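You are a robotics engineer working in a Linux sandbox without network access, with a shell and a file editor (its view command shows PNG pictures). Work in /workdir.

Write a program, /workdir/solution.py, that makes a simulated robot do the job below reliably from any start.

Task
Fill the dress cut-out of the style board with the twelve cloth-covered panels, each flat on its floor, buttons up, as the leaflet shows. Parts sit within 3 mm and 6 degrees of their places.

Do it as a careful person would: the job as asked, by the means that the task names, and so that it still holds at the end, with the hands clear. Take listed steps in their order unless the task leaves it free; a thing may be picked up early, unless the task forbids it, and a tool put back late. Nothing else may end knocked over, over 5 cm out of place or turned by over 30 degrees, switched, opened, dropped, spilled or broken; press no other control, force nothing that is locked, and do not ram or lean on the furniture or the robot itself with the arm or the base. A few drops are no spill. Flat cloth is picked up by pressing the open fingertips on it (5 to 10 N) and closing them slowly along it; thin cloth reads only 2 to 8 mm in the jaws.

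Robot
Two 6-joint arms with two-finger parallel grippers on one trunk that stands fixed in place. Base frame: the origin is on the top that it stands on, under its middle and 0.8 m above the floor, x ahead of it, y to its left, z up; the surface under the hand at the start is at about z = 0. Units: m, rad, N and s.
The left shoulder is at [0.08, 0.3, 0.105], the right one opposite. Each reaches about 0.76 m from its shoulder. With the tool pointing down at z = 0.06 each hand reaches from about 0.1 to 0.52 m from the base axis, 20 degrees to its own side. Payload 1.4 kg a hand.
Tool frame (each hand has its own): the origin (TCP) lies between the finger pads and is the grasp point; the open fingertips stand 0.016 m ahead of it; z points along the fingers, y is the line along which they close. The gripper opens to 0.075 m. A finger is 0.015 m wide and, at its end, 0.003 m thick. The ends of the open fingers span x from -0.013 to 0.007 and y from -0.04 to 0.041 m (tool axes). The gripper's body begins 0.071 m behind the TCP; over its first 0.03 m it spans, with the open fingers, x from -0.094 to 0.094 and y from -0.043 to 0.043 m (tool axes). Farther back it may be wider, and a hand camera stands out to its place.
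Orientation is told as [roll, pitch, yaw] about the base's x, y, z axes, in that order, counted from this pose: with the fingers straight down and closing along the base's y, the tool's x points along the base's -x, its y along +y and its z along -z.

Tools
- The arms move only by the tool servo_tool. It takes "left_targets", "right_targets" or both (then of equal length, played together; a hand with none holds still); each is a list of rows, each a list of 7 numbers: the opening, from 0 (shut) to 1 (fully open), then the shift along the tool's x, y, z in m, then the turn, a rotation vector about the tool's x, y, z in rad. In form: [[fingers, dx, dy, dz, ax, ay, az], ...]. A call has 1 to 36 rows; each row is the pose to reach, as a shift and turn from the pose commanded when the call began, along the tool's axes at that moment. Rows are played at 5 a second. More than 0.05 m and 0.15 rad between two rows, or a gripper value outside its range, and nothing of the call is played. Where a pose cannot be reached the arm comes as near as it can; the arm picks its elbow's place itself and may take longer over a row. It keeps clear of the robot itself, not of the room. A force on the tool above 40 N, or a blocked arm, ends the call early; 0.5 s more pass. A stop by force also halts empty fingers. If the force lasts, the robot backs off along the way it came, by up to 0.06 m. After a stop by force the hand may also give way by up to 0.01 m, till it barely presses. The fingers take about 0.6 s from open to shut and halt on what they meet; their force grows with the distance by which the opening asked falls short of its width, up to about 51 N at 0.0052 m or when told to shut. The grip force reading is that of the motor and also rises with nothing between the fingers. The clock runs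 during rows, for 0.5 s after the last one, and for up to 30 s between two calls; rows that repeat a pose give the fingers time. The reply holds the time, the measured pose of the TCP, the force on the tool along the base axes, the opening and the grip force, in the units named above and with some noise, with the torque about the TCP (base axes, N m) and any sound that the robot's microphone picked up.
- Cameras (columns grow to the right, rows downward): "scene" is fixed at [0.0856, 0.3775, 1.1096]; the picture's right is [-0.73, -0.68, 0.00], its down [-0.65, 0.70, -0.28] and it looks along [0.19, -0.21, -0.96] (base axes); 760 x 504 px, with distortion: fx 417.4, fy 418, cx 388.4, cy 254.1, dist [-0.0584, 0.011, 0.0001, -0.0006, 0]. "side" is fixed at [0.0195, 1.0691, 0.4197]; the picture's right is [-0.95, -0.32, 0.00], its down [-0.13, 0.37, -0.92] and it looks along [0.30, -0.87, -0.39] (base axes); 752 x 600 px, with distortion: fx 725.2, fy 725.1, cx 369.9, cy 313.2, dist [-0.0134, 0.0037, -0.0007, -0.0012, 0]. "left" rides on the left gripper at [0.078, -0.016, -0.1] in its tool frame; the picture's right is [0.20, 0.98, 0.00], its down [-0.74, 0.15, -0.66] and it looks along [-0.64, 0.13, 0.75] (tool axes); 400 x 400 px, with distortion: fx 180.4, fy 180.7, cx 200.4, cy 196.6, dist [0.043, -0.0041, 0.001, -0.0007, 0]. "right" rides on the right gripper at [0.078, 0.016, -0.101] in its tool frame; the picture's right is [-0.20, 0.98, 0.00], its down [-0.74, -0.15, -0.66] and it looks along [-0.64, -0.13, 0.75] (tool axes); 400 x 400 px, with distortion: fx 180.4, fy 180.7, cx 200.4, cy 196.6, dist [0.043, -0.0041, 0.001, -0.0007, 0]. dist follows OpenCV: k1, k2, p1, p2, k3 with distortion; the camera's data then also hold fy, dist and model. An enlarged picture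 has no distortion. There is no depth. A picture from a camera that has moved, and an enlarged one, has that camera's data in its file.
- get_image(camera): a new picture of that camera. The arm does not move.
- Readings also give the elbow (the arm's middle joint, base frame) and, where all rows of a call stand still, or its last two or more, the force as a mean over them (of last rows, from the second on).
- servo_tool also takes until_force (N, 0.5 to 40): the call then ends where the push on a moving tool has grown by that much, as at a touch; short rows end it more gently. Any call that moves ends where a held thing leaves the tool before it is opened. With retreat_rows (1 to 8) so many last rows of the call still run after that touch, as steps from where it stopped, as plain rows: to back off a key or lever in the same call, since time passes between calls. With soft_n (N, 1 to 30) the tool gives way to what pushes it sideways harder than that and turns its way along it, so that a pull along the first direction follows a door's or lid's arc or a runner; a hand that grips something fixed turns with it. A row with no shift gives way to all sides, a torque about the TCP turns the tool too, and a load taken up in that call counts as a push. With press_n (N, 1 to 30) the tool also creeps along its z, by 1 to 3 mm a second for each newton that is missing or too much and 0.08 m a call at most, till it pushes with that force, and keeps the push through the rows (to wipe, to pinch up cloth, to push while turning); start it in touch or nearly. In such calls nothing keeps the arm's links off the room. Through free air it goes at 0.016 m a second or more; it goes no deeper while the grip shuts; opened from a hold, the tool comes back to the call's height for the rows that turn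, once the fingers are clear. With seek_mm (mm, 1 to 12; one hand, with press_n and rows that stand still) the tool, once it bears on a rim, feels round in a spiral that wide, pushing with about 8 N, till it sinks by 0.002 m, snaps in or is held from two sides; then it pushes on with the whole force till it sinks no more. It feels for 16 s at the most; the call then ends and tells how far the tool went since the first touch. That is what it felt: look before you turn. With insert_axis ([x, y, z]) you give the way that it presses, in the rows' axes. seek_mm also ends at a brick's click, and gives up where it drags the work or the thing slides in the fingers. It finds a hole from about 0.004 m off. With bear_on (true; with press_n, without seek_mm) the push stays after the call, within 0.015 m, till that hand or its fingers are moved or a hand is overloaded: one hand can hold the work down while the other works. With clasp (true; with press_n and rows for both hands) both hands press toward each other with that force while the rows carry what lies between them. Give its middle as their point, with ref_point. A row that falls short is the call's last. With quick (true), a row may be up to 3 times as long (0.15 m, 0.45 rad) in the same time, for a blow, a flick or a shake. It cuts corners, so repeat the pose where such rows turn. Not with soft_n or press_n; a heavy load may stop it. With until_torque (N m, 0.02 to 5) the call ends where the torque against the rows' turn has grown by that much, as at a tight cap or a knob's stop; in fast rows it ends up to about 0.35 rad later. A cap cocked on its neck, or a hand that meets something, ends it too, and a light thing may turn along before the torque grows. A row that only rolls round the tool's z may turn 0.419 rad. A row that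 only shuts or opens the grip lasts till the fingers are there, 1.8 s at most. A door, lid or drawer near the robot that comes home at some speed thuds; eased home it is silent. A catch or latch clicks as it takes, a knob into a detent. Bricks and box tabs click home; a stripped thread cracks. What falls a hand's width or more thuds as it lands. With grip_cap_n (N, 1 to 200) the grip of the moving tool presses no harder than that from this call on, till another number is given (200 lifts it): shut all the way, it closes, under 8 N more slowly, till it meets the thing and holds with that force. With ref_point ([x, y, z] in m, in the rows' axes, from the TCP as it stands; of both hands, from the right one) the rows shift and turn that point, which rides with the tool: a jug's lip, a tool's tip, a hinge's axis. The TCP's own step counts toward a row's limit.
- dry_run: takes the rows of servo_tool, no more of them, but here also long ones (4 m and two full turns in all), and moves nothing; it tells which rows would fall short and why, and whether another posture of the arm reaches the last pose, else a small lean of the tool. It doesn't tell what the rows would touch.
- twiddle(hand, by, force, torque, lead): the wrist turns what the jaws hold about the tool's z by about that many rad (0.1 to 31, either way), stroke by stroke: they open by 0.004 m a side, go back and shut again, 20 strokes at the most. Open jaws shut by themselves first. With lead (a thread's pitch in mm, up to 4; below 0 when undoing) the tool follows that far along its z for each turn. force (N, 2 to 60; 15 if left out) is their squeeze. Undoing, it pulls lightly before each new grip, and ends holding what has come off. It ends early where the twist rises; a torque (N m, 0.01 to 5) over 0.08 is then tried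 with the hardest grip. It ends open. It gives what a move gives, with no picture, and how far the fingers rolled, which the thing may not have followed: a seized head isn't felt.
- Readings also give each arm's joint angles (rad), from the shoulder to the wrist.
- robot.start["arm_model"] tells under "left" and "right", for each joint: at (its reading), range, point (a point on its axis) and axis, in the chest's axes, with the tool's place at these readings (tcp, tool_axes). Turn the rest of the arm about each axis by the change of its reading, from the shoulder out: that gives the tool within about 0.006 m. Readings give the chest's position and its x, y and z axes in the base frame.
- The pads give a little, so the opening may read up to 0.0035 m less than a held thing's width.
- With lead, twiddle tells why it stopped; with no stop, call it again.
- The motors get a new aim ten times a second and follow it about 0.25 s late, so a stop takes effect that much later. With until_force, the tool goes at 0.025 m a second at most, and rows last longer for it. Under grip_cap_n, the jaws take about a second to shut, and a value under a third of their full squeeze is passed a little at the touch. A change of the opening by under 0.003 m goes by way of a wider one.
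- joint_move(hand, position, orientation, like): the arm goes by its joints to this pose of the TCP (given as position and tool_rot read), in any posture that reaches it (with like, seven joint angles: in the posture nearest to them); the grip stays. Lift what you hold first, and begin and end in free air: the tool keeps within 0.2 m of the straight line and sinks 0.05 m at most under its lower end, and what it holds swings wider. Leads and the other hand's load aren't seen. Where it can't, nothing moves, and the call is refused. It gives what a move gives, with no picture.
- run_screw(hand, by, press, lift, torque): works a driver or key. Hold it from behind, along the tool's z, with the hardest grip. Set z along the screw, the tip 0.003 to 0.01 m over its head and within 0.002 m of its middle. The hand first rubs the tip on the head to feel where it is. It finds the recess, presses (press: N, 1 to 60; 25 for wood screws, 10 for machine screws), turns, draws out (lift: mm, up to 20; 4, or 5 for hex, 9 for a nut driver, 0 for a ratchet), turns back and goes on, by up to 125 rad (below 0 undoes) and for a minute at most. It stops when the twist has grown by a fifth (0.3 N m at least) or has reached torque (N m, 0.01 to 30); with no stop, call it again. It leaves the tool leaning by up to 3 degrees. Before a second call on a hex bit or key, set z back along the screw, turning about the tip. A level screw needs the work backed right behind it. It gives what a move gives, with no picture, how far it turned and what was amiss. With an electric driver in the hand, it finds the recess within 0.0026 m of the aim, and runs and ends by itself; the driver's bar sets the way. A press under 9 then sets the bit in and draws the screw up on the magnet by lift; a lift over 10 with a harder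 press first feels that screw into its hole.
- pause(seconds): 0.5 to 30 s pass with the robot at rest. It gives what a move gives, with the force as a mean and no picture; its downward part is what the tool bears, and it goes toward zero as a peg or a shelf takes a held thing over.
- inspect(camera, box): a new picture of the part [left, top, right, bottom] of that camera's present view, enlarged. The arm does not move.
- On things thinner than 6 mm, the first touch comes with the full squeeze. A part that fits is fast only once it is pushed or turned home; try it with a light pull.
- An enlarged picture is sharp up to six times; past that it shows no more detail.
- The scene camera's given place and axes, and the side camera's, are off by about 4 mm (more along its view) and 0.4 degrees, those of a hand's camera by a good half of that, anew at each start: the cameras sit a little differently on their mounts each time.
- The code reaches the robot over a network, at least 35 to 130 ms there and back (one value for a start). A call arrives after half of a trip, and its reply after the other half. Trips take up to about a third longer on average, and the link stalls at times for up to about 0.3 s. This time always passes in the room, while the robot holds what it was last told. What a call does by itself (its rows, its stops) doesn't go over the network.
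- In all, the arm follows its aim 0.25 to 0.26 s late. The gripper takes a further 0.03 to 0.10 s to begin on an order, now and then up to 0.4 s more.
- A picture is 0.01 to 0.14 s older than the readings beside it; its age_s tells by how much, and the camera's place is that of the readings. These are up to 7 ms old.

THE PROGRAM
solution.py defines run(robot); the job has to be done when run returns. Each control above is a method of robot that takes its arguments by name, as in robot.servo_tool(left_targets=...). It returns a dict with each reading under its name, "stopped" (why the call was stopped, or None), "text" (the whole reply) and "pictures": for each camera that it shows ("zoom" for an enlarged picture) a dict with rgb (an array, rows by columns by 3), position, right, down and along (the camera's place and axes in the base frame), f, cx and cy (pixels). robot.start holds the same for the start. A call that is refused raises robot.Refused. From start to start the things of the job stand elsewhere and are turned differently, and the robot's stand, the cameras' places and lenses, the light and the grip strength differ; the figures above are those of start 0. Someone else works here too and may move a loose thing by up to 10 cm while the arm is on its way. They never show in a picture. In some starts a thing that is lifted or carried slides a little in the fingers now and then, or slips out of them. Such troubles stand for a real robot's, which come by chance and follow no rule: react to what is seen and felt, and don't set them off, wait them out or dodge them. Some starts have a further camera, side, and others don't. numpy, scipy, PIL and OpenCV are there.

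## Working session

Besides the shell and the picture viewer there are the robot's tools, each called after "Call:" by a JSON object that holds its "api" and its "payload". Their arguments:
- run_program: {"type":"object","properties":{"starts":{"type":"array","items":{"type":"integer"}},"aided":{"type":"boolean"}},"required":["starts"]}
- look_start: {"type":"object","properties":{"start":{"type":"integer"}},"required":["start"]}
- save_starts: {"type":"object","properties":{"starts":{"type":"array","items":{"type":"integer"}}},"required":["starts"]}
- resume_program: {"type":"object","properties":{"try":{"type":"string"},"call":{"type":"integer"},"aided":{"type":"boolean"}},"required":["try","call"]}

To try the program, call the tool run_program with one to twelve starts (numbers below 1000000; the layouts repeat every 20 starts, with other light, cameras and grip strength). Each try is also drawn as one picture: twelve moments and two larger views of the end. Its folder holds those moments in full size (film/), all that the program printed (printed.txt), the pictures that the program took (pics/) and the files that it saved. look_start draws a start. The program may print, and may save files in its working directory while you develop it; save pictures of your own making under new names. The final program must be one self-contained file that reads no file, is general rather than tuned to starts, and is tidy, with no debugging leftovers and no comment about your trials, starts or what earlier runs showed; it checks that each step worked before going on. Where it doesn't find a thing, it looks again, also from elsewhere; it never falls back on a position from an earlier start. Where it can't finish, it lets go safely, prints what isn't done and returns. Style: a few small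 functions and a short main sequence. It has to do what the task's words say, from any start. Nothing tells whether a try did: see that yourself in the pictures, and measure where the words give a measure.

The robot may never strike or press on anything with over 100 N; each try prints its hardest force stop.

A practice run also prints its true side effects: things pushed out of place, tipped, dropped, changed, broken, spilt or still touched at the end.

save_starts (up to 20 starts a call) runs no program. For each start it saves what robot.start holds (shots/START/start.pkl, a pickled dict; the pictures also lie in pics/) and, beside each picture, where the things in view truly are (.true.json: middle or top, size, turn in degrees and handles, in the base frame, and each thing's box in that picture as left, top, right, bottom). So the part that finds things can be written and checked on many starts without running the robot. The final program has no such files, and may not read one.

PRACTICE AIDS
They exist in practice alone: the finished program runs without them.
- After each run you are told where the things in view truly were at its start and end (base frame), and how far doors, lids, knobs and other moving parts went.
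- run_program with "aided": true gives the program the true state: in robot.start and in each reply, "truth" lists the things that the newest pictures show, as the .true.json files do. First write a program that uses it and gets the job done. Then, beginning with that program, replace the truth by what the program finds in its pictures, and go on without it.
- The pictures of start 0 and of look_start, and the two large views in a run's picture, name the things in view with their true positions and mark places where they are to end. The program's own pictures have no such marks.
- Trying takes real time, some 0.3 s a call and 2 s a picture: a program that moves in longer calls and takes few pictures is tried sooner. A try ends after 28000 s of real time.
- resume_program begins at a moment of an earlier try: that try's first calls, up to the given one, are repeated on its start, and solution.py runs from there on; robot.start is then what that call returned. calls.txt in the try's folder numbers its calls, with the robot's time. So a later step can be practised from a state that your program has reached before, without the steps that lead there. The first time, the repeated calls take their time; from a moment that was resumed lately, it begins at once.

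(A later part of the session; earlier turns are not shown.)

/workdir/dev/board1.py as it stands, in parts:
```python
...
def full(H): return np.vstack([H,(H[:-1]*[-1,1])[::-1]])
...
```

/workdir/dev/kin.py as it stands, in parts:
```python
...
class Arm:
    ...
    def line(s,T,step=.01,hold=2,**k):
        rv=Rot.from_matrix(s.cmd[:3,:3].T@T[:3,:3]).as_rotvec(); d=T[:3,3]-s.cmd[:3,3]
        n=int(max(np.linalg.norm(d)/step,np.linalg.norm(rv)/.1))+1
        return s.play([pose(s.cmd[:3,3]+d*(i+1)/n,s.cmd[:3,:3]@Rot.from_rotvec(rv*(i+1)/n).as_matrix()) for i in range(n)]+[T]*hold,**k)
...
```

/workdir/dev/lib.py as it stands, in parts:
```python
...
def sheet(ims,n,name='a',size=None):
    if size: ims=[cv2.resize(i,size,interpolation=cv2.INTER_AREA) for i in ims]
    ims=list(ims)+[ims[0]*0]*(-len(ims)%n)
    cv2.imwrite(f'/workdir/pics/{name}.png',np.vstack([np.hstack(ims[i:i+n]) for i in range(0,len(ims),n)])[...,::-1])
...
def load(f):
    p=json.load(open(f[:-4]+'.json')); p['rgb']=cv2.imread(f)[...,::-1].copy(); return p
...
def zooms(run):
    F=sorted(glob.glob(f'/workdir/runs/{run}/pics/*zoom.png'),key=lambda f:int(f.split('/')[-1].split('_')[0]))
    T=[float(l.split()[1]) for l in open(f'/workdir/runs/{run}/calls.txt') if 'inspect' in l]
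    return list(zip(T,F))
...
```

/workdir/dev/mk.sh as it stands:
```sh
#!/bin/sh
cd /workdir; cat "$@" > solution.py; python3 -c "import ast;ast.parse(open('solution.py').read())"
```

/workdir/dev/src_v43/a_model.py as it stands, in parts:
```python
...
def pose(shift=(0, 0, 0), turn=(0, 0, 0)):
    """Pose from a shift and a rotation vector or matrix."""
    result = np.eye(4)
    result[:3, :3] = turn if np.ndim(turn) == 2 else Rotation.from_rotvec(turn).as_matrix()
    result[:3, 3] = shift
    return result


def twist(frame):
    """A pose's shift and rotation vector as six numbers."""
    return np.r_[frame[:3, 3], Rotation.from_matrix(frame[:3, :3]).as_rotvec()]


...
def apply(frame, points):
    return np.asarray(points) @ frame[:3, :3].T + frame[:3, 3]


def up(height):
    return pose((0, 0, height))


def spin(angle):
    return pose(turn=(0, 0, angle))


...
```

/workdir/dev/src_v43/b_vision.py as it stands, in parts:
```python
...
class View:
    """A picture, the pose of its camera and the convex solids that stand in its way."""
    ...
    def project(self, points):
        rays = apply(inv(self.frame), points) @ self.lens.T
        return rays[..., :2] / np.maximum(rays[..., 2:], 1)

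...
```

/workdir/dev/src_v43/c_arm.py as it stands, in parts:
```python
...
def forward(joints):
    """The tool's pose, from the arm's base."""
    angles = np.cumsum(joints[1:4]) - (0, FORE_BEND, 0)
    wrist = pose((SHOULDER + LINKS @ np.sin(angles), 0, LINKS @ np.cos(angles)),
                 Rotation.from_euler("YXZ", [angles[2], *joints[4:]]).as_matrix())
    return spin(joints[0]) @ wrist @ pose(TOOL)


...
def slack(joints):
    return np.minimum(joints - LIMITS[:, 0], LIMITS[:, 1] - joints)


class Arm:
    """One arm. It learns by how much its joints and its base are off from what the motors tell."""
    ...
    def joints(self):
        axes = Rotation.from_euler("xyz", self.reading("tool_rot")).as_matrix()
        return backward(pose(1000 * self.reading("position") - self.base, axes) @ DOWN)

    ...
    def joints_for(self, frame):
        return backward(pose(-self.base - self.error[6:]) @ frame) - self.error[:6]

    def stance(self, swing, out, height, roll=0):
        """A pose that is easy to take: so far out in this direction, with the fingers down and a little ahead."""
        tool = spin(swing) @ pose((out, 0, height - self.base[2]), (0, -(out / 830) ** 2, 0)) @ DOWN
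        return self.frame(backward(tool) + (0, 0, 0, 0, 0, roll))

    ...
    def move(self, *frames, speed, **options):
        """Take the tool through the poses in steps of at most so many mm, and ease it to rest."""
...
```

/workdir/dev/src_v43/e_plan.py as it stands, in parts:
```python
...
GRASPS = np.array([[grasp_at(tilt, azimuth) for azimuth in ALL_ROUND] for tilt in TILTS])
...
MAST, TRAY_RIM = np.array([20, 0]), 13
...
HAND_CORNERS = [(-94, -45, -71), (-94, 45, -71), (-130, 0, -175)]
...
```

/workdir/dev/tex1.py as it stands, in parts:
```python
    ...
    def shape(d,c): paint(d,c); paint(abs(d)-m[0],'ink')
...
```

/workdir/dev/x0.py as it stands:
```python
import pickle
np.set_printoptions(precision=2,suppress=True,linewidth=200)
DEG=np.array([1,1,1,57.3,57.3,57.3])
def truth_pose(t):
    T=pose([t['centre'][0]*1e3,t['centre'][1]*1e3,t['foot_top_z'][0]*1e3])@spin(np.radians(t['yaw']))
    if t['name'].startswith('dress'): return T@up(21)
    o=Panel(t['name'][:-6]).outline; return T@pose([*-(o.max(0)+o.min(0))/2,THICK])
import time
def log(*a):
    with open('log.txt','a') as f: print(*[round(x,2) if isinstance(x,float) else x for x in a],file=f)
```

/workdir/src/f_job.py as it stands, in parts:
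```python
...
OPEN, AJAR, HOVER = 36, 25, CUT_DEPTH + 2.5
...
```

```bash
cd /workdir; grep -c "" runs/028_*/log.txt; grep -H "AGAIN\|SLID" runs/028_*/log.txt | cut -c1-220; echo; grep -n "^loose\|^plan\|^board scene\|SETBACK" runs/028_start436/log.txt | cut -c1-150; echo; grep -n "find" runs/028_start436/log.txt | awk '{print $3,$4}' | sort | uniq -c; echo; grep -B14 -A22 "don't hold" runs/028_start438/log.txt | cut -c1-200
```

```text
runs/028_start421/log.txt:793
runs/028_start430/log.txt:813
runs/028_start431/log.txt:815
runs/028_start432/log.txt:801
runs/028_start433/log.txt:806
runs/028_start434/log.txt:807
runs/028_start435/log.txt:780
runs/028_start436/log.txt:937
runs/028_start437/log.txt:868
runs/028_start438/log.txt:845
runs/028_start439/log.txt:878
runs/028_start421/log.txt: AGAIN red gore [ 0.64  2.59 14.08  0.92  0.14 -0.27]
runs/028_start432/log.txt:   SLID 0.72 [-2.73  0.25  1.21  0.29 -0.31  1.79] [-6.94 -0.58 -0.21  0.16  0.52  1.66]
runs/028_start432/log.txt:   SLID 0.76 [-0.04  0.03 -0.    0.02 -0.01 -0.08] [-0.01  0.02 -0.02  0.04 -0.04 -0.02]
runs/028_start438/log.txt: AGAIN red gore [ 0.31  3.06 13.67  0.98  0.09  0.24]

5:board scene True 0.98 [327.88 210.9   27.14   0.2   -0.23 -90.23]
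23:board scene True 0.99 [327.87 210.93  27.02   0.22  -0.24 -90.23]
41:board scene True 0.99 [327.88 210.92  27.     0.22  -0.24 -90.23]
44:loose pink bodice 1 [434.46 -37.76  31.35   0.16  -0.01 101.01] 0.14
46:loose yellow bodice 1 [235.87 413.16  32.93  -0.15  -0.26 -98.3 ] 0.27
48:loose green sleeve 1 [241.17 -83.13  31.94   0.05  -0.04 -47.54] 0.06
60:loose purple waistband 1 [341.9  409.77  16.66  -2.88  -2.13 -10.77] 3.58
62:loose orange peplum 1 [ 356.82 -207.6    18.23   -0.33    0.03  109.25] 0.29
64:loose teal peplum 1 [ 214.68  608.82   23.73    0.     -0.28 -151.47] 0.2
66:loose blue gore 1 [125.78 -38.21  22.23   0.21   0.06   4.15] 0.22
68:loose green gore 1 [310.49 597.92  22.83  -0.06   0.13  75.85] 0.13
70:loose red gore 1 [319.67  10.67  31.3    0.07  -0.04 -78.24] 0.07
72:loose yellow flounce 1 [450.55 427.67  32.41  -0.32   0.08  74.  ] 0.3
74:loose pink flounce 1 [230.92   8.36  34.51   0.46   0.18 173.78] 0.33
75:plan pink bodice right [ 95. -55.] tilt 22 4.99 [0.62 0.58 1.39 0.8  0.12 0.25] [ 1.08  0.61  1.27  0.89 -0.09 -0.28]
95:plan pink bodice left seat tilt 8 0.67 [-0.74  0.11  1.97  0.97  0.1   0.67] [-0.14  0.43  1.59  1.03 -0.07 -0.64]
127:plan yellow bodice left seat tilt 8 0.6 [ 0.51 -0.11  2.26  0.9   0.1   0.67] [-0.28  0.49  1.5   1.03 -0.03 -0.26]
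165:plan green sleeve left seat tilt 8 1.25 [-1.08  0.67  1.25  1.13 -0.09 -0.75] [-0.09  0.45  1.56  1.07  0.13  0.98]
352:loose blue sleeve 1 [ 131.82  438.74   14.52   -0.95    1.11 -173.5 ] 0.96
353:plan blue sleeve left seat tilt 0 1.41 [ 0.8  -0.31  2.43  1.03  0.01  1.06] [-0.3   0.57  1.41  1.19  0.01 -1.5 ]
394:plan purple waistband left seat tilt 8 0.46 [ 0.4   0.23  1.91  0.9  -0.05 -0.44] [-0.29  0.26  1.82  0.94  0.04  0.25]
445:plan orange peplum right [ 95. -55.] tilt 16 4.64 [0.32 0.11 2.02 0.73 0.07 0.16] [ 1.1   0.71  1.09  1.05 -0.01 -0.11]
470:plan orange peplum left seat tilt 0 0.53 [-0.79  0.22  1.87  1.07  0.01  0.63] [-0.15  0.22  1.9   1.04  0.01 -0.48]
523:plan teal peplum left seat tilt 0 0.7 [0.96 0.38 1.72 1.06 0.01 1.36] [-0.28  0.23  1.89  1.05  0.01 -0.96]
573:plan blue gore left seat tilt -8 1.53 [-1.16  0.26  1.91  0.96  0.15 -1.74] [-0.41  0.11  2.05  1.11 -0.07  0.65]
625:plan green gore left seat tilt 8 0.7 [ 0.88  0.55  1.46  1.04 -0.07 -0.59] [-0.57 -0.01  2.13  0.94  0.11  0.84]
688:plan red gore left seat tilt 8 0.55 [-0.81  0.55  1.45  1.02 -0.01 -0.12] [-0.42 -0.06  2.18  0.91  0.07  0.47]
755:plan yellow flounce left seat tilt 8 1.36 [ 0.35  0.65  1.29  1.14 -0.1  -0.92] [-0.4  -0.36  2.41  1.06  0.14  1.18]
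839:plan pink flounce left seat tilt 0 0.52 [-1.11  0.42  1.67  1.07  0.01  0.94] [-0.62 -0.04  2.18  1.02  0.01 -0.25]

      3 blue gore
    143 blue sleeve
      3 green gore
      3 green sleeve
      4 orange peplum
      4 pink bodice
      3 pink flounce
      3 purple waistband
      3 red gore
      3 teal peplum
      3 yellow bodice
      3 yellow flounce

     mark pink bodice 0.9 0.79 [ 0.11 -0.07  0.07  0.01 -0.04 -0.22] 0.13
 LEFT blue sleeve [-1.01 -0.02  0.21  0.01  0.01  0.15]
plan purple waistband left seat tilt 0 2.21 [-0.32 -0.47  2.54  1.14 -0.   -0.79] [-0.75  0.57  1.41  1.23 -0.    1.38]
      call 36 [] ['t: 374.5'] [ 2.  -1.6  1.8] dq [ 9.81 -2.3   3.93 -3.24 -4.37 10.84] q [-0.37 -0.35  2.23  1.27 -0.02 -0.72]
      call 9 [] ['t: 376.9'] [ 3.  -0.3  2. ] dq [-10.79  -2.69   0.8    1.04   2.62 -15.14] q [-0.32 -0.51  2.34  1.38 -0.   -0.79]
   find purple waistband 0.95
 spot 7.54 0.96 0.16 0.94
 seen [-4.1   2.72 -3.83  0.06 -0.15  0.05] 15.67
      call 10 [] ['t: 378.4'] [2.9 0.9 2.2] dq [ -0.86  -8.87 -71.9   83.63   4.69   4.72] q [-0.34 -0.5   2.51  1.2  -0.01 -0.82]
 near [-0.25 -0.44  0.54  0.07 -0.14 -0.19] 0.97
      call 14 [] ['t: 379.5'] [0.7 1.3 2.7] dq [   7.89  -26.11 -115.91  140.61    9.2    10.09] q [-0.35 -0.48  2.56  1.13 -0.01 -0.82]
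 at [ -0.35  -0.65 -32.17   0.41   0.34   0.13]
      call 2 [] ['t: 380.6'] [ 1.6  0.9 -0.6] dq [-5.95 -2.68  0.43 -0.49 -2.45 -7.12] q [-0.34 -0.51  2.44  1.28  0.   -0.81]
 grip 0.0 42.4
SETBACK purple waistband the fingers don't hold its button
      call 2 [] ['t: 381.6'] [ 0.5 -0.1 -0.4] dq [ 0.68 -1.43 -0.42 -3.16 -2.48  4.65] q [-0.4   0.05  1.78  1.2  -0.   -0.  ]
      call 5 [] ['t: 383.2'] [ 0.9 -0.4 -0.4] dq [ 0. -0.  0. -0. -0. -0.] q [-0.4   0.05  1.78  1.2  -0.    0.  ]
      call 2 [] ['t: 384.4'] [ 2.7 -1.8  1.1] dq [ 4.6  -3.5  -0.07  0.02  0.62 -0.49] q [-0.35 -0.51  2.44  1.27 -0.   -0.82]
      call 8 [] ['t: 386.5'] [-3.3  0.9 -3.2] dq [-2.43 -8.45  1.07  4.55 -0.01 -1.51] q [-0.34 -0.52  2.35  1.37 -0.   -0.82]
plan purple waistband left seat tilt 0 2.12 [-0.38 -0.46  2.55  1.12 -0.01 -0.68] [-0.75  0.54  1.46  1.21 -0.    1.55]
      call 6 [] ['t: 388.6'] [-2.6  2.1 -2.8] dq [-9.51  6.99 -3.13  1.11  3.72 -8.42] q [-0.38 -0.5   2.35  1.36 -0.01 -0.68]
   find purple waistband 0.94
 spot 7.22 0.95 0.16 0.94
 seen [ 0.46 -0.76  0.29  0.01  0.01 -0.22] 15.96
      call 10 [] ['t: 391.4'] [-0.5 -1.7  2.6] dq [13.45  2.43 -0.92  0.45  2.38  7.52] q [-0.38 -0.47  2.49  1.19 -0.01 -0.67]
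 near [ 0.4  -0.26  0.12  0.08 -0.1   0.24] 0.98
      call 10 [] ['t: 394.0'] [-0.2 -0.7  1.5] dq [ 8.65 -0.29 -1.94  1.79  4.63  9.88] q [-0.38 -0.45  2.54  1.12 -0.01 -0.68]
 at [-0.47  0.32 -0.62  0.22  0.15  0.07]
      call 2 [] ['t: 395.2'] [-0.5  2.9  1.6] dq [-16.51   9.4   -2.29  -0.39  -3.23  -5.39] q [-0.37 -0.45  2.54  1.12 -0.   -0.67]
 grip 13.5 59.9
      call 12 [] ['t: 398.2'] [-1.3  2.1 -3.4] dq [ -0.21 -14.06   6.87  -2.5   -1.79  -7.41] q [-0.38 -0.49  2.34  1.36 -0.01 -0.68]
      call 36 [] ['t: 405.9'] [-4.8  4.6 -2.2] dq [ 0.32  1.28 -4.3   6.55 -2.76 -8.21] q [-0.71  0.42  1.42  1.37 -0.    1.33]
      call 9 [] ['t: 408.3'] [ 1.1 -1.6  1.6] dq [-0.19  0.78  2.22 -0.84 -2.3   4.87] q [-0.75  0.52  1.26  1.42 -0.    1.55]
     rim 0.97 [ 1.22 -2.65  0.31 -0.46 -0.08 -0.22]
     mark green sleeve 0.98 0.97 [-0.2   0.39  0.19  0.03  0.01  0.19] 0.4
     mark pink bodice 0.94 0.89 [-0.15  0.63  0.3   0.06  0.    0.08] 0.79
     mark yellow bodice 0.91 0.86 [-0.24  0.54  0.07  0.04  0.02  0.01] 0.58
```

```bash
cd /workdir; grep -n " 37[4-9]\.\| 380\." runs/028_start438/calls.txt; sed -n 25,40p runs/028_start436/calls.txt; cd dev; cat > t23.py <<'E'
from lib import *
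Z=zooms('028_start436')
ims=[]
for t,f in Z:
    p=load(f)
    if p['position'][2]>0.6 and p['rgb'].shape[0]!=p['rgb'].shape[1]:
        v=View(p); x,y=np.int32(v.project(np.array([137,439,15.]))); im=p['rgb'].copy(); cv2.circle(im,(int(x),int(y)),25,(255,0,0),1); print(t,f,im.shape,p['position']); ims.append(im)
sheet(ims[:1],1)
E
python3 t23.py
```

```text
146:146 374.5 s servo_tool
147:147 376.9 s servo_tool
148:148 376.9 s inspect
149:149 378.4 s servo_tool
150:150 378.5 s inspect
151:151 379.5 s servo_tool
152:152 380.6 s servo_tool
25 65.8 s servo_tool
26 65.9 s inspect
27 66.0 s inspect
28 69.0 s servo_tool
29 69.1 s inspect
30 69.2 s inspect
31 73.9 s servo_tool
32 74.0 s inspect
33 74.1 s inspect
34 82.3 s servo_tool
35 82.4 s inspect
36 83.1 s inspect
37 84.0 s inspect
38 86.9 s inspect
39 90.5 s inspect
40 94.1 s inspect
18.3 /workdir/runs/028_start436/pics/006_zoom.png (505, 760, 3) [-0.1015, 0.2277, 1.4323]
18.9 /workdir/runs/028_start436/pics/007_zoom.png (505, 760, 3) [-0.1015, 0.2277, 1.4323]
54.5 /workdir/runs/028_start436/pics/026_zoom.png (505, 760, 3) [-0.1015, 0.2277, 1.4323]
55.1 /workdir/runs/028_start436/pics/027_zoom.png (505, 760, 3) [-0.1015, 0.2277, 1.4323]
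82.4 /workdir/runs/028_start436/pics/045_zoom.png (505, 760, 3) [-0.1015, 0.2277, 1.4323]
83.1 /workdir/runs/028_start436/pics/046_zoom.png (505, 760, 3) [-0.1015, 0.2277, 1.4323]
84.0 /workdir/runs/028_start436/pics/047_zoom.png (505, 760, 3) [-0.1015, 0.2277, 1.4323]
86.9 /workdir/runs/028_start436/pics/048_zoom.png (505, 760, 3) [-0.1015, 0.2277, 1.4323]
90.5 /workdir/runs/028_start436/pics/049_zoom.png (505, 760, 3) [-0.1015, 0.2277, 1.4323]
94.1 /workdir/runs/028_start436/pics/051_zoom.png (505, 760, 3) [-0.1015, 0.2277, 1.4323]
97.7 /workdir/runs/028_start436/pics/052_zoom.png (505, 760, 3) [-0.1015, 0.2277, 1.4323]
98.5 /workdir/runs/028_start436/pics/054_zoom.png (505, 760, 3) [-0.1015, 0.2277, 1.4323]
99.3 /workdir/runs/028_start436/pics/055_zoom.png (505, 760, 3) [-0.1015, 0.2277, 1.4323]
100.3 /workdir/runs/028_start436/pics/056_zoom.png (505, 760, 3) [-0.1015, 0.2277, 1.4323]
101.1 /workdir/runs/028_start436/pics/057_zoom.png (505, 760, 3) [-0.1015, 0.2277, 1.4323]
104.2 /workdir/runs/028_start436/pics/058_zoom.png (505, 760, 3) [-0.1015, 0.2277, 1.4323]
107.4 /workdir/runs/028_start436/pics/060_zoom.png (505, 760, 3) [-0.1015, 0.2277, 1.4323]
110.8 /workdir/runs/028_start436/pics/061_zoom.png (505, 760, 3) [-0.1015, 0.2277, 1.4323]
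114.3 /workdir/runs/028_start436/pics/063_zoom.png (505, 760, 3) [-0.1015, 0.2277, 1.4323]
117.8 /workdir/runs/028_start436/pics/064_zoom.png (505, 760, 3) [-0.1015, 0.2277, 1.4323]
124.8 /workdir/runs/028_start436/pics/066_zoom.png (505, 760, 3) [-0.1015, 0.2277, 1.4323]
128.8 /workdir/runs/028_start436/pics/068_zoom.png (505, 760, 3) [-0.1015, 0.2277, 1.4323]
132.8 /workdir/runs/028_start436/pics/069_zoom.png (505, 760, 3) [-0.1015, 0.2277, 1.4323]
136.7 /workdir/runs/028_start436/pics/071_zoom.png (505, 760, 3) [-0.1015, 0.2277, 1.4323]
140.6 /workdir/runs/028_start436/pics/072_zoom.png (505, 760, 3) [-0.1015, 0.2277, 1.4323]
144.4 /workdir/runs/028_start436/pics/074_zoom.png (505, 760, 3) [-0.1015, 0.2277, 1.4323]
148.7 /workdir/runs/028_start436/pics/075_zoom.png (505, 760, 3) [-0.1015, 0.2277, 1.4323]
153.0 /workdir/runs/028_start436/pics/077_zoom.png (505, 760, 3) [-0.1015, 0.2277, 1.4323]
336.2 /workdir/runs/028_start436/pics/165_zoom.png (505, 760, 3) [-0.1015, 0.2277, 1.4323]
338.9 /workdir/runs/028_start436/pics/166_zoom.png (505, 760, 3) [-0.1015, 0.2277, 1.4323]
339.4 /workdir/runs/028_start436/pics/168_zoom.png (505, 760, 3) [-0.1015, 0.2277, 1.4323]
340.1 /workdir/runs/028_start436/pics/169_zoom.png (505, 760, 3) [-0.1015, 0.2277, 1.4323]
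340.8 /workdir/runs/028_start436/pics/170_zoom.png (505, 760, 3) [-0.1015, 0.2277, 1.4323]
341.4 /workdir/runs/028_start436/pics/171_zoom.png (505, 760, 3) [-0.1015, 0.2277, 1.4323]
344.3 /workdir/runs/028_start436/pics/172_zoom.png (505, 760, 3) [-0.1015, 0.2277, 1.4323]
347.3 /workdir/runs/028_start436/pics/173_zoom.png (505, 760, 3) [-0.1015, 0.2277, 1.4323]
350.0 /workdir/runs/028_start436/pics/174_zoom.png (505, 760, 3) [-0.1015, 0.2277, 1.4323]
352.6 /workdir/runs/028_start436/pics/175_zoom.png (505, 760, 3) [-0.1015, 0.2277, 1.4323]
355.6 /workdir/runs/028_start436/pics/176_zoom.png (505, 760, 3) [-0.1015, 0.2277, 1.4323]
1129.9 /workdir/runs/028_start436/pics/541_zoom.png (505, 760, 3) [-0.1015, 0.2277, 1.4323]
```

View /workdir/pics/a.png

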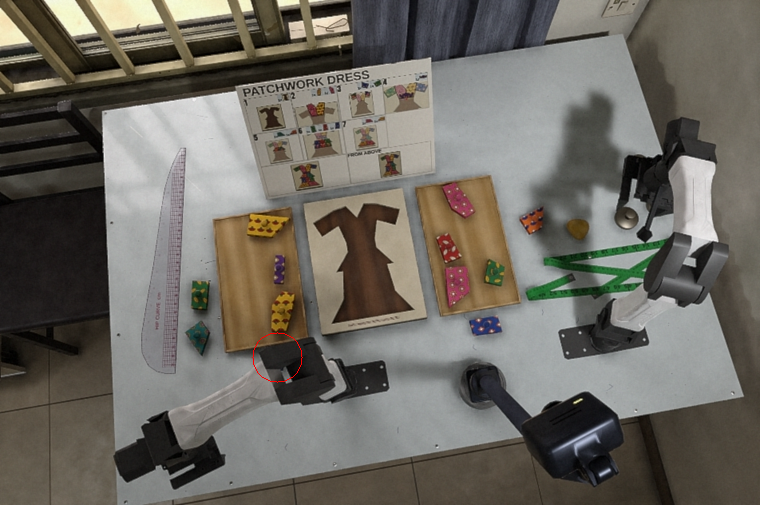

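```bash
cd /workdir; cat > solution.py <<'E'
def run(robot):
    print(robot.start['text'])
    print({k:v for k,v in robot.start.items() if k not in ('text','pictures','arm_model')})
    for dz in (0.005,0.01,0.02,0.04):
        r=robot.dry_run(left_targets=[[0.5,0,0,dz,0,0,0]])
        print(dz,{k:v for k,v in r.items() if k!='pictures'})
E
```

```text
(no output)
```

Call:
{"api": "resume_program", "payload": {"try": "028_start438", "call": 149}}

```text
start 438: the program ran to its end; ended at 379 s after 4 calls; force stops 0; side effects: none; picture: runs/029_start438/film.png
truly, at the start (base frame, m): dress style board middle [0.332, 0.06, 0.011], turned -90.0 degrees; pink bodice panel middle [0.426, -0.142, 0.024], turned -84.0 degrees; yellow bodice panel middle [0.24, 0.26, 0.024], turned -98.0 degrees; green sleeve panel middle [0.333, -0.244, 0.024], turned 33.0 degrees; blue sleeve panel middle [0.333, 0.347, 0.024], turned -115.0 degrees; purple waistband panel middle [0.141, 0.234, 0.015], turned 59.0 degrees; orange peplum panel middle [0.48, -0.3, 0.015], turned -41.0 degrees; teal peplum panel middle [0.216, 0.448, 0.015], turned 146.0 degrees; blue gore panel middle [0.208, -0.243, 0.024], turned -176.0 degrees; red gore panel middle [0.325, -0.14, 0.024], turned -78.0 degrees; green gore panel middle [0.44, 0.256, 0.024], turned -85.0 degrees; yellow flounce panel middle [0.424, 0.348, 0.024], turned -5.0 degrees; pink flounce panel middle [0.228, -0.144, 0.024], turned 174.0 degrees; first panel board middle [0.332, 0.307, 0.007], turned -90.0 degrees; second panel board middle [0.332, -0.187, 0.007], turned -90.0 degrees; yellow tailor chalk middle [0.326, -0.462, 0.004], turned -70.0 degrees
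truly, at the end (base frame, m): dress style board middle [0.332, 0.06, 0.011], turned -90.0 degrees; pink bodice panel middle [0.424, 0.087, 0.029], turned -90.0 degrees; yellow bodice panel middle [0.423, 0.035, 0.029], turned -90.0 degrees; green sleeve panel middle [0.433, 0.136, 0.029], turned -90.0 degrees; blue sleeve panel middle [0.433, -0.014, 0.029], turned -90.0 degrees; purple waistband panel middle [0.141, 0.234, 0.015], turned 59.0 degrees; orange peplum panel middle [0.48, -0.3, 0.015], turned -41.0 degrees; teal peplum panel middle [0.216, 0.448, 0.015], turned 146.0 degrees; blue gore panel middle [0.208, -0.243, 0.024], turned -176.0 degrees; red gore panel middle [0.325, -0.14, 0.024], turned -78.0 degrees; green gore panel middle [0.44, 0.256, 0.024], turned -85.0 degrees; yellow flounce panel middle [0.424, 0.348, 0.024], turned -5.0 degrees; pink flounce panel middle [0.228, -0.144, 0.024], turned 174.0 degrees; yellow tailor chalk middle [0.326, -0.462, 0.004], turned -70.0 degrees; green tape measure middle [0.206, -0.51, 0.002], its own corners [[0.167, -0.447, 0.0], [0.221, -0.418, 0.0], [0.203, -0.423, 0.0], [0.149, -0.453, 0.0]], 97% lying open; pattern weight middle [0.33, -0.58, 0.02], turned -90.0 degrees
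ot': [0.004, -0.112, -0.407], 'right_force': [0.3, 0.0, 0.1], 'right_moment': [-0.05, 0.07, 0.03], 'right_grip_width': 0.0246, 'right_finger_force': 0.2, 'right_joint angles': [-0.403, 0.051, 0.0, 1.778, 1.199, 1.567, 0.003], 'right_elbow': [0.0912, -0.3128, 0.369], "left joints allow a turn about the tool's z of": [0.873, 0.0], 'chest position': [0.0, 0.0, 0.105], 'chest axes': [[1.0, 0.0, 0.0], [0.0, 1.0, 0.0], [0.0, 0.0, 1.0]]}
0.005 {'stopped': None, 'text': "left hand would fall short: row 1 (row 1: the arm would meet the robot's body; short by 0.004 m and 0.0 rad; no clear posture reaches the last pose from here; it does with the tool turned by [-0.122, 0.227, 0.017] rad about the base axes)", 'left hand would fall short': "row 1 (row 1: the arm would meet the robot's body; short by 0.004 m and 0.0 rad; no clear posture reaches the last pose from here; it does with the tool turned by [-0.122, 0.227, 0.017] rad about the base axes)"}
0.01 {'stopped': None, 'text': "left hand would fall short: row 1 (row 1: the arm would meet the robot's body; short by 0.01 m and 0.0 rad; no clear posture reaches the last pose from here; it does with the tool turned by [-0.122, 0.227, 0.017] rad about the base axes)", 'left hand would fall short': "row 1 (row 1: the arm would meet the robot's body; short by 0.01 m and 0.0 rad; no clear posture reaches the last pose from here; it does with the tool turned by [-0.122, 0.227, 0.017] rad about the base axes)"}
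0.02 {'stopped': None, 'text': "left hand would fall short: row 1 (row 1: the arm would meet the robot's body; short by 0.02 m and 0.0 rad; no clear posture reaches the last pose from here; it does with the tool turned by [-0.122, 0.227, 0.017] rad about the base axes)", 'left hand would fall short': "row 1 (row 1: the arm would meet the robot's body; short by 0.02 m and 0.0 rad; no clear posture reaches the last pose from here; it does with the tool turned by [-0.122, 0.227, 0.017] rad about the base axes)"}
0.04 {'stopped': None, 'text': "left hand would fall short: row 1 (row 1: the arm would meet the robot's body; short by 0.039 m and 0.0 rad; no clear posture reaches the last pose from here; it does with the tool turned by [-0.122, 0.227, 0.017] rad about the base axes)", 'left hand would fall short': "row 1 (row 1: the arm would meet the robot's body; short by 0.039 m and 0.0 rad; no clear posture reaches the last pose from here; it does with the tool turned by [-0.122, 0.227, 0.017] rad about the base axes)"}
```

```bash
cd /workdir; python3 dev/final.py; head -c 2500 runs/029_start438/printed.txt; echo; cat dev/t12.py
```

```text
unused local rings {'lean'}
unused local fan {'lean'}
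unused local diamond {'lean'}
undefined set() 1118 lines
t: 378.4
left_position: [0.1388, 0.2382, 0.0689]
left_tool_rot: [0.051, 0.047, 0.469]
left_force: [2.8, 2.1, 2.2]
left_moment: [0.02, 0.05, -0.05]
left_grip_width: 0.0363
left_finger_force: 0.1
left_joint angles: [0.342, -0.511, 0.0, 2.436, 1.285, 1.571, 0.81]
left_elbow: [-0.043, 0.3369, 0.3348]
left hand out of reach, approached as far as the arm can: row 4 (row 4: the arm would meet the robot's body; short by 0.004 m and 0.0 rad)
right_position: [0.3078, -0.4049, 0.1201]
right_tool_rot: [0.004, -0.112, -0.407]
right_force: [0.3, 0.0, 0.1]
right_moment: [-0.05, 0.07, 0.03]
right_grip_width: 0.0246
right_finger_force: 0.2
right_joint angles: [-0.403, 0.051, 0.0, 1.778, 1.199, 1.567, 0.003]
right_elbow: [0.0912, -0.3128, 0.369]
left joints allow a turn about the tool's z of: [0.873, 0.0]
chest position: [0.0, 0.0, 0.105]
chest axes: [[1.0, 0.0, 0.0], [0.0, 1.0, 0.0], [0.0, 0.0, 1.0]]
{'stopped': None, 't': 378.4, 'left_position': [0.1388, 0.2382, 0.0689], 'left_tool_rot': [0.051, 0.047, 0.469], 'left_force': [2.8, 2.1, 2.2], 'left_moment': [0.02, 0.05, -0.05], 'left_grip_width': 0.0363, 'left_finger_force': 0.1, 'left_joint angles': [0.342, -0.511, 0.0, 2.436, 1.285, 1.571, 0.81], 'left_elbow': [-0.043, 0.3369, 0.3348], 'left hand out of reach, approached as far as the arm can': "row 4 (row 4: the arm would meet the robot's body; short by 0.004 m and 0.0 rad)", 'right_position': [0.3078, -0.4049, 0.1201], 'right_tool_rot': [0.004, -0.112, -0.407], 'right_force': [0.3, 0.0, 0.1], 'right_moment': [-0.05, 0.07, 0.03], 'right_grip_width': 0.0246, 'right_finger_force': 0.2, 'right_joint angles': [-0.403, 0.051, 0.0, 1.778, 1.199, 1.567, 0.003], 'right_elbow': [0.0912, -0.3128, 0.369], "left joints allow a turn about the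 tool's z of": [0.873, 0.0], 'chest position': [0.0, 0.0, 0.105], 'chest axes': [[1.0, 0.0, 0.0], [0.0, 1.0, 0.0], [0.0, 0.0, 1.0]]}
0.005 {'stopped': None, 'text': "left hand would fall short: row 1 (row 1: the arm would meet the robot's body; short by 0.004 m and 0.0 rad; no clear posture reaches the last pose from here; it does with the tool turned by [-0.122, 0.227, 0.017] rad about the base axes)", 'left hand would fall short': "row 1 (row 1: the arm would meet the robot's body; short by 0.004 m and 0.0 rad; no clear posture reaches the last pose from here; it does with the tool turned by [-0.122, 0.227, 0.017] rad about the base axes)"}
0.01 {'stopped': None, 'text': "left hand would fall short: row 1 (row 1: the arm would meet the robot's 
from lib import *
import lib
L=[]
lib.log=lambda *a:L.append(a)
rng=np.random.default_rng(int(sys.argv[1]))
for s in range(20):
    class R: start=pickle.load(open(f'shots/{s}/start.pkl','rb'))
    lib.board_anywhere=lambda v:np.eye(4); t=Table(R); T=truths(s); t.board=truth_pose(T['dress style board']); t.leaflet=t.board@pose((0,185,-21)); out=[]; t0=time.time()
    if int(sys.argv[1]):
        for a in t.arms:
            F=a.frame(); a.error[:6]=rng.normal(0,1,6)*[.005,.005,.02,0,0,0]+rng.uniform(-1,1,6)*[0,0,0,.08,.05,.07]; a.error[6:]=(F-a.frame())[:3,3]
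    for p in t.panels:
        if p.name+' panel' in T: p.loose=truth_pose(T[p.name+' panel'])
    for p in t.panels:
        w=''
        while p.loose is not None:
            try: a,g,pl=plan(t,p,p.loose)
            except Setback: w+='FAIL'+str(p.loose[:2,3]); break
            w+=a.hand[0].upper()+str(L[-1][5])+(f'({L[-1][6]:.0f})' if L[-1][6]>12 else '')
            p.loose=None if pl is p.seat else t.board@pl
        p.laid=p.seat; out.append(w or '?')
    print(s,t.board[:2,3],' '.join(out),round(time.time()-t0,1))
```

View /workdir/runs/029_start438/film.png

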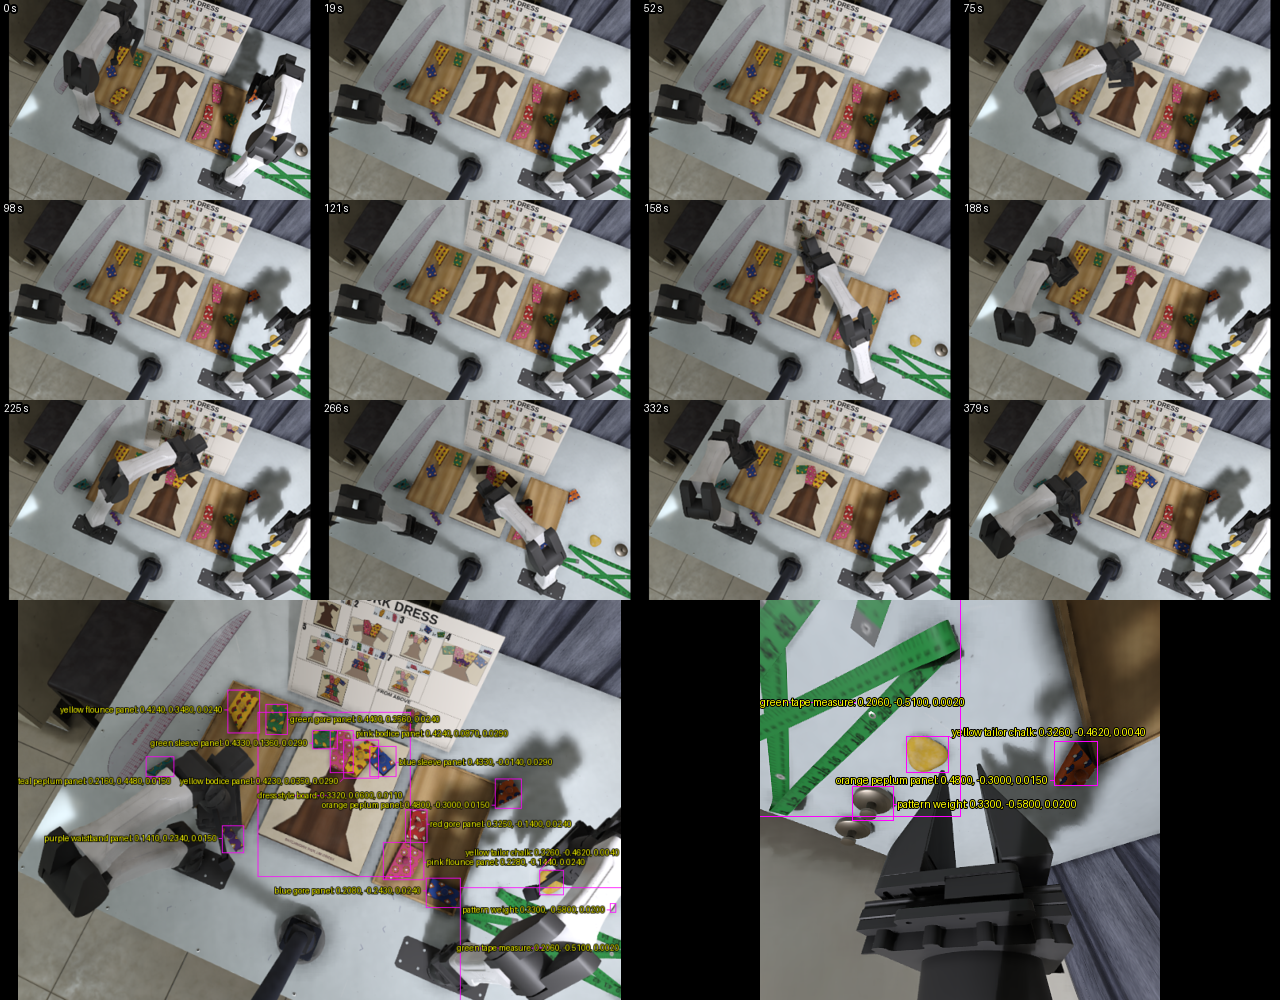

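```bash
cd /workdir; cat > dev/x9.py <<'E'

def run(robot):
    rng=np.random.default_rng(1); out=[]
    arms=[Arm(robot,h) for h in ('left','right')]
    for arm in arms:
        arm.opening=OPEN
        arm.move(arm.stance(0,260,125),speed=40)
    for arm,n in zip(arms,(900,400)):
        sgn=np.sign(arm.base[1]); k=0
        while k<n:
            if rng.random()<0.7: r,a=rng.uniform(110,230),rng.uniform(-1.3,1.3)
            else: r,a=rng.uniform(200,420),-sgn*rng.uniform(0.9,1.35)
            place=pose((arm.base[0]+r*np.cos(a),arm.base[1]+r*np.sin(a),rng.choice([15,24,45,70])))
            tool=place@GRASPS[rng.integers(0,7),rng.integers(0,36)]
            q=arm.joints_for(tool)
            if slack(q).min()<0.0: continue
            k+=1
            q0=arm.joints(); here=inv(forward(q0)); qa=arm.joints_for(up(40)@tool)
            rows=[[0.5,*(twist(here@forward(p))/(1000,1000,1000,1,1,1)).tolist()] for p in [*np.linspace(q0,qa,4)[1:],q]]
            try: text=robot.dry_run(**{arm.hand+'_targets':rows})['text']
            except robot.Refused as e: text='REFUSED '+str(e)
            out.append((arm.hand,tool,q,text,arm.base,arm.mount))
    pickle.dump(out,open('probe.pkl','wb'))
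E
dev/mk.sh src/*.py dev/x0.py dev/x9.py
```

```text
(no output)
```

Call:
{"api": "run_program", "payload": {"starts": [18], "aided": true}}

```text
start 18: the program ran to its end; ended at 142 s after 1302 calls; force stops 0; side effects: none; picture: runs/030_start18/film.png
truly, at the start (base frame, m): dress style board middle [0.332, 0.06, 0.011], turned -90.0 degrees; pink bodice panel middle [0.426, -0.142, 0.024], turned -84.0 degrees; yellow bodice panel middle [0.24, 0.26, 0.024], turned -98.0 degrees; green sleeve panel middle [0.333, -0.244, 0.024], turned 33.0 degrees; blue sleeve panel middle [0.333, 0.347, 0.024], turned -115.0 degrees; purple waistband panel middle [0.141, 0.234, 0.015], turned 59.0 degrees; orange peplum panel middle [0.48, -0.3, 0.015], turned -41.0 degrees; teal peplum panel middle [0.216, 0.448, 0.015], turned 146.0 degrees; blue gore panel middle [0.208, -0.243, 0.024], turned -176.0 degrees; red gore panel middle [0.325, -0.14, 0.024], turned -78.0 degrees; green gore panel middle [0.44, 0.256, 0.024], turned -85.0 degrees; yellow flounce panel middle [0.424, 0.348, 0.024], turned -5.0 degrees; pink flounce panel middle [0.228, -0.144, 0.024], turned 174.0 degrees; first panel board middle [0.332, 0.307, 0.007], turned -90.0 degrees; second panel board middle [0.332, -0.187, 0.007], turned -90.0 degrees; yellow tailor chalk middle [0.326, -0.462, 0.004], turned -70.0 degrees
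truly, at the end (base frame, m): dress style board middle [0.332, 0.06, 0.011], turned -90.0 degrees; pink bodice panel middle [0.426, -0.142, 0.024], turned -84.0 degrees; yellow bodice panel middle [0.24, 0.26, 0.024], turned -98.0 degrees; green sleeve panel middle [0.333, -0.244, 0.024], turned 33.0 degrees; blue sleeve panel middle [0.333, 0.347, 0.024], turned -115.0 degrees; purple waistband panel middle [0.141, 0.234, 0.015], turned 59.0 degrees; orange peplum panel middle [0.48, -0.3, 0.015], turned -41.0 degrees; teal peplum panel middle [0.216, 0.448, 0.015], turned 146.0 degrees; blue gore panel middle [0.208, -0.243, 0.024], turned -176.0 degrees; red gore panel middle [0.325, -0.14, 0.024], turned -78.0 degrees; green gore panel middle [0.44, 0.256, 0.024], turned -85.0 degrees; yellow flounce panel middle [0.424, 0.348, 0.024], turned -5.0 degrees; pink flounce panel middle [0.228, -0.144, 0.024], turned 174.0 degrees; first panel board middle [0.332, 0.307, 0.007], turned -90.0 degrees; second panel board middle [0.332, -0.187, 0.007], turned -90.0 degrees; yellow tailor chalk middle [0.326, -0.462, 0.004], turned -70.0 degrees
```

```bash
cd /workdir; python3 dev/final.py >/dev/null; ls runs | tail -2; cd dev; cat > t24.py <<'E'
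from lib import *
import re,collections
D=pickle.load(open(sorted(glob.glob('/workdir/runs/*/probe.pkl'))[-1],'rb'))
print(collections.Counter(re.sub(r'[-\d.]+','#',d[3])[:130] for d in D).most_common(14))
print(D[0][4],D[0][5])
E
python3 t24.py
```

```text
029_start438
030_start18
[('every row is in reach', 1136), ("left hand would fall short: row # (row #: the arm would meet the robot's body; short by # m and # rad; no clear posture reaches th", 50), ("left hand would fall short: row #, # (row #: the arm would meet the robot's body; short by # m and # rad; no clear posture reaches", 43), ("right hand would fall short: row # (row #: the arm would meet the robot's body; short by # m and # rad; no clear posture reaches t", 15), ('left hand would fall short: row #, # (row #: joint # at its end (# is at the shoulder); short by # m and # rad; another posture of', 14), ("right hand would fall short: row #, # (row #: the arm would meet the robot's body; short by # m and # rad; no clear posture reache", 12), ('left hand would fall short: row # (row #: joint # at its end (# is at the shoulder); short by # m and # rad; another posture of th', 11), ('right hand would fall short: row #, # (row #: joint # at its end (# is at the shoulder); short by # m and # rad; another posture o', 8), ('right hand would fall short: row # (row #: joint # at its end (# is at the shoulder); short by # m and # rad; another posture of t', 5), ('left hand would fall short: row #, # (row #: joint #, # at its end (# is at the shoulder); short by # m and # rad; another posture', 1), ('left hand would fall short: row #, # (row #: joint # at its end (# is at the shoulder); short by # m and # rad; no clear posture r', 1), ("left hand would fall short: row #, #, # (row #: the arm would meet the robot's body;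 short by # m and # rad; no clear posture reac", 1), ("left hand would fall short: row # (row #: the arm would meet the robot's body; short by # m and # rad; another posture of the arm ", 1), ("right hand would fall short: row # (row #: the arm would meet the robot's body; short by # m and # rad; another posture of the arm", 1)]
[ 60.  299.8 105. ] [[   0.2    -0.74   -0.64   78.05]
 [   0.98    0.15    0.13  -15.41]
 [  -0.     -0.66    0.75 -100.01]
 [   0.      0.      0.      1.  ]]
```

```bash
cd /workdir/dev; cat > t24.py <<'E'
from lib import *
import re,collections
import matplotlib
D=pickle.load(open(sorted(glob.glob('/workdir/runs/*/probe.pkl'))[-1],'rb'))
E
cat > t24.py <<'E'
from lib import *
import re,collections
D=pickle.load(open(sorted(glob.glob('/workdir/runs/*/probe.pkl'))[-1],'rb'))
J=[d for d in D if 'at its end' in d[3]]
for d in J[:12]: print(d[0],d[2],d[3][27:110])
D=[d for d in D if 'at its end' not in d[3]]
hit=np.array(['body' in d[3] for d in D])
def room(d,feet):
    r=[]
    for c,s in [(1.12*d[5][:3,3],18)]+[(c,0) for c in HAND_CORNERS]:
        p=apply(d[1],c); r.append(min(norm(p[:2]-f)-55-s for f in feet))
    return r
RB=np.array([room(d,[d[4][:2]]) for d in D]); RM=np.array([room(d,[MAST]) for d in D])
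for nm,R,O in (('base',RB,RM),('mast',RM,RB)):
  for cam in (True,False):
    sel=(R.min(1)<O.min(1))&((R.argmin(1)==0)==cam); m=R.min(1)
    print(nm,'cam' if cam else 'back',[(lo,int((hit&sel&(m>=lo)&(m<lo+10)).sum()),int((sel&(m>=lo)&(m<lo+10)).sum())) for lo in range(-40,90,10)], (hit&sel&(m>=90)).sum())
im=np.full((700,1400,3),255,'u1')
for d,h,r in zip(D,hit,RB):
    if r.argmin()==0:
        p=apply(d[1],1.12*d[5][:3,3]); x=norm(p[:2]-d[4][:2]); cv2.circle(im,(int(x*3),int(700-p[2]*3)),3,(255,0,0) if h else (0,0,255),-1)
        w=apply(spin(-d[2][0]),p-d[4]); cv2.circle(im,(int(800+w[0]*3),int(350-w[1]*3)),3,(255,0,0) if h else (0,0,255),-1)
for k in range(0,250,50): cv2.line(im,(k*3,0),(k*3,700),(200,200,200)); cv2.line(im,(0,700-k*3),(700,700-k*3),(200,200,200)); cv2.circle(im,(800,350),k*3,(200,200,200))
sheet([im],1)
E
python3 t24.py
```

```text
left [-1.38 -0.04  2.03  1.1  -0.13  1.93]  row 3, 4 (row 3: joint 6 at its end (1 is at the shoulder); short by 0.047 m and 1
left [-1.38  0.3   1.8   1.04  0.    1.94]  row 3, 4 (row 3: joint 6 at its end (1 is at the shoulder); short by 0.063 m and 1
left [ 1.31 -0.26  2.37  1.02 -0.   -2.01]  row 3, 4 (row 3: joint 6 at its end (1 is at the shoulder); short by 0.034 m and 1
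left [ 0.65 -0.46  2.31  1.49 -0.45 -2.01]  row 3 (row 3: joint 4 at its end (1 is at the shoulder); short by 0.051 m and 0.62
left [-0.38 -0.5   2.33  1.47  0.46  1.93]  row 3 (row 3: joint 4 at its end (1 is at the shoulder); short by 0.038 m and 0.48
left [-1.24 -0.07  2.01  1.3   0.26  1.91]  row 3, 4 (row 3: joint 4, 6 at its end (1 is at the shoulder); short by 0.046 m an
left [-1.25 -0.1   2.08  1.4  -0.55 -2.01]  row 3 (row 3: joint 4 at its end (1 is at the shoulder); short by 0.005 m and 0.03
left [-1.27  0.23  1.74  1.13 -0.13  1.87]  row 3, 4 (row 3: joint 6 at its end (1 is at the shoulder); short by 0.055 m and 1
left [-1.19 -0.26  2.41  0.99  0.    1.95]  row 3, 4 (row 3: joint 6 at its end (1 is at the shoulder); short by 0.031 m and 1
left [-1.16 -0.34  2.35  1.14  0.    1.98]  row 3, 4 (row 3: joint 6 at its end (1 is at the shoulder); short by 0.029 m and 1
left [-1.3  -0.39  2.27  1.25  0.    1.85]  row 3, 4 (row 3: joint 6 at its end (1 is at the shoulder); short by 0.03 m and 1.
left [-0.95  0.73  1.09  1.46 -0.01  0.09]  row 3 (row 3: joint 4 at its end (1 is at the shoulder); short by 0.04 m and 0.122
base cam [(-40, 15, 16), (-30, 13, 13), (-20, 14, 18), (-10, 10, 29), (0, 9, 39), (10, 2, 39), (20, 2, 45), (30, 4, 46), (40, 2, 52), (50, 1, 55), (60, 1, 50), (70, 0, 42), (80, 0, 40)] 0
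base back [(-40, 0, 0), (-30, 0, 0), (-20, 1, 1), (-10, 1, 1), (0, 4, 5), (10, 2, 7), (20, 2, 14), (30, 2, 11), (40, 3, 24), (50, 1, 32), (60, 1, 22), (70, 0, 37), (80, 0, 23)] 0
mast cam [(-40, 2, 7), (-30, 0, 12), (-20, 0, 7), (-10, 0, 9), (0, 0, 11), (10, 0, 14), (20, 0, 13), (30, 0, 19), (40, 1, 22), (50, 0, 13), (60, 0, 21), (70, 0, 25), (80, 0, 19)] 0
mast back [(-40, 0, 3), (-30, 0, 6), (-20, 0, 5), (-10, 0, 3), (0, 0, 7), (10, 0, 6), (20, 0, 13), (30, 0, 19), (40, 0, 15), (50, 0, 23), (60, 0, 12), (70, 0, 9), (80, 0, 15)] 0
```

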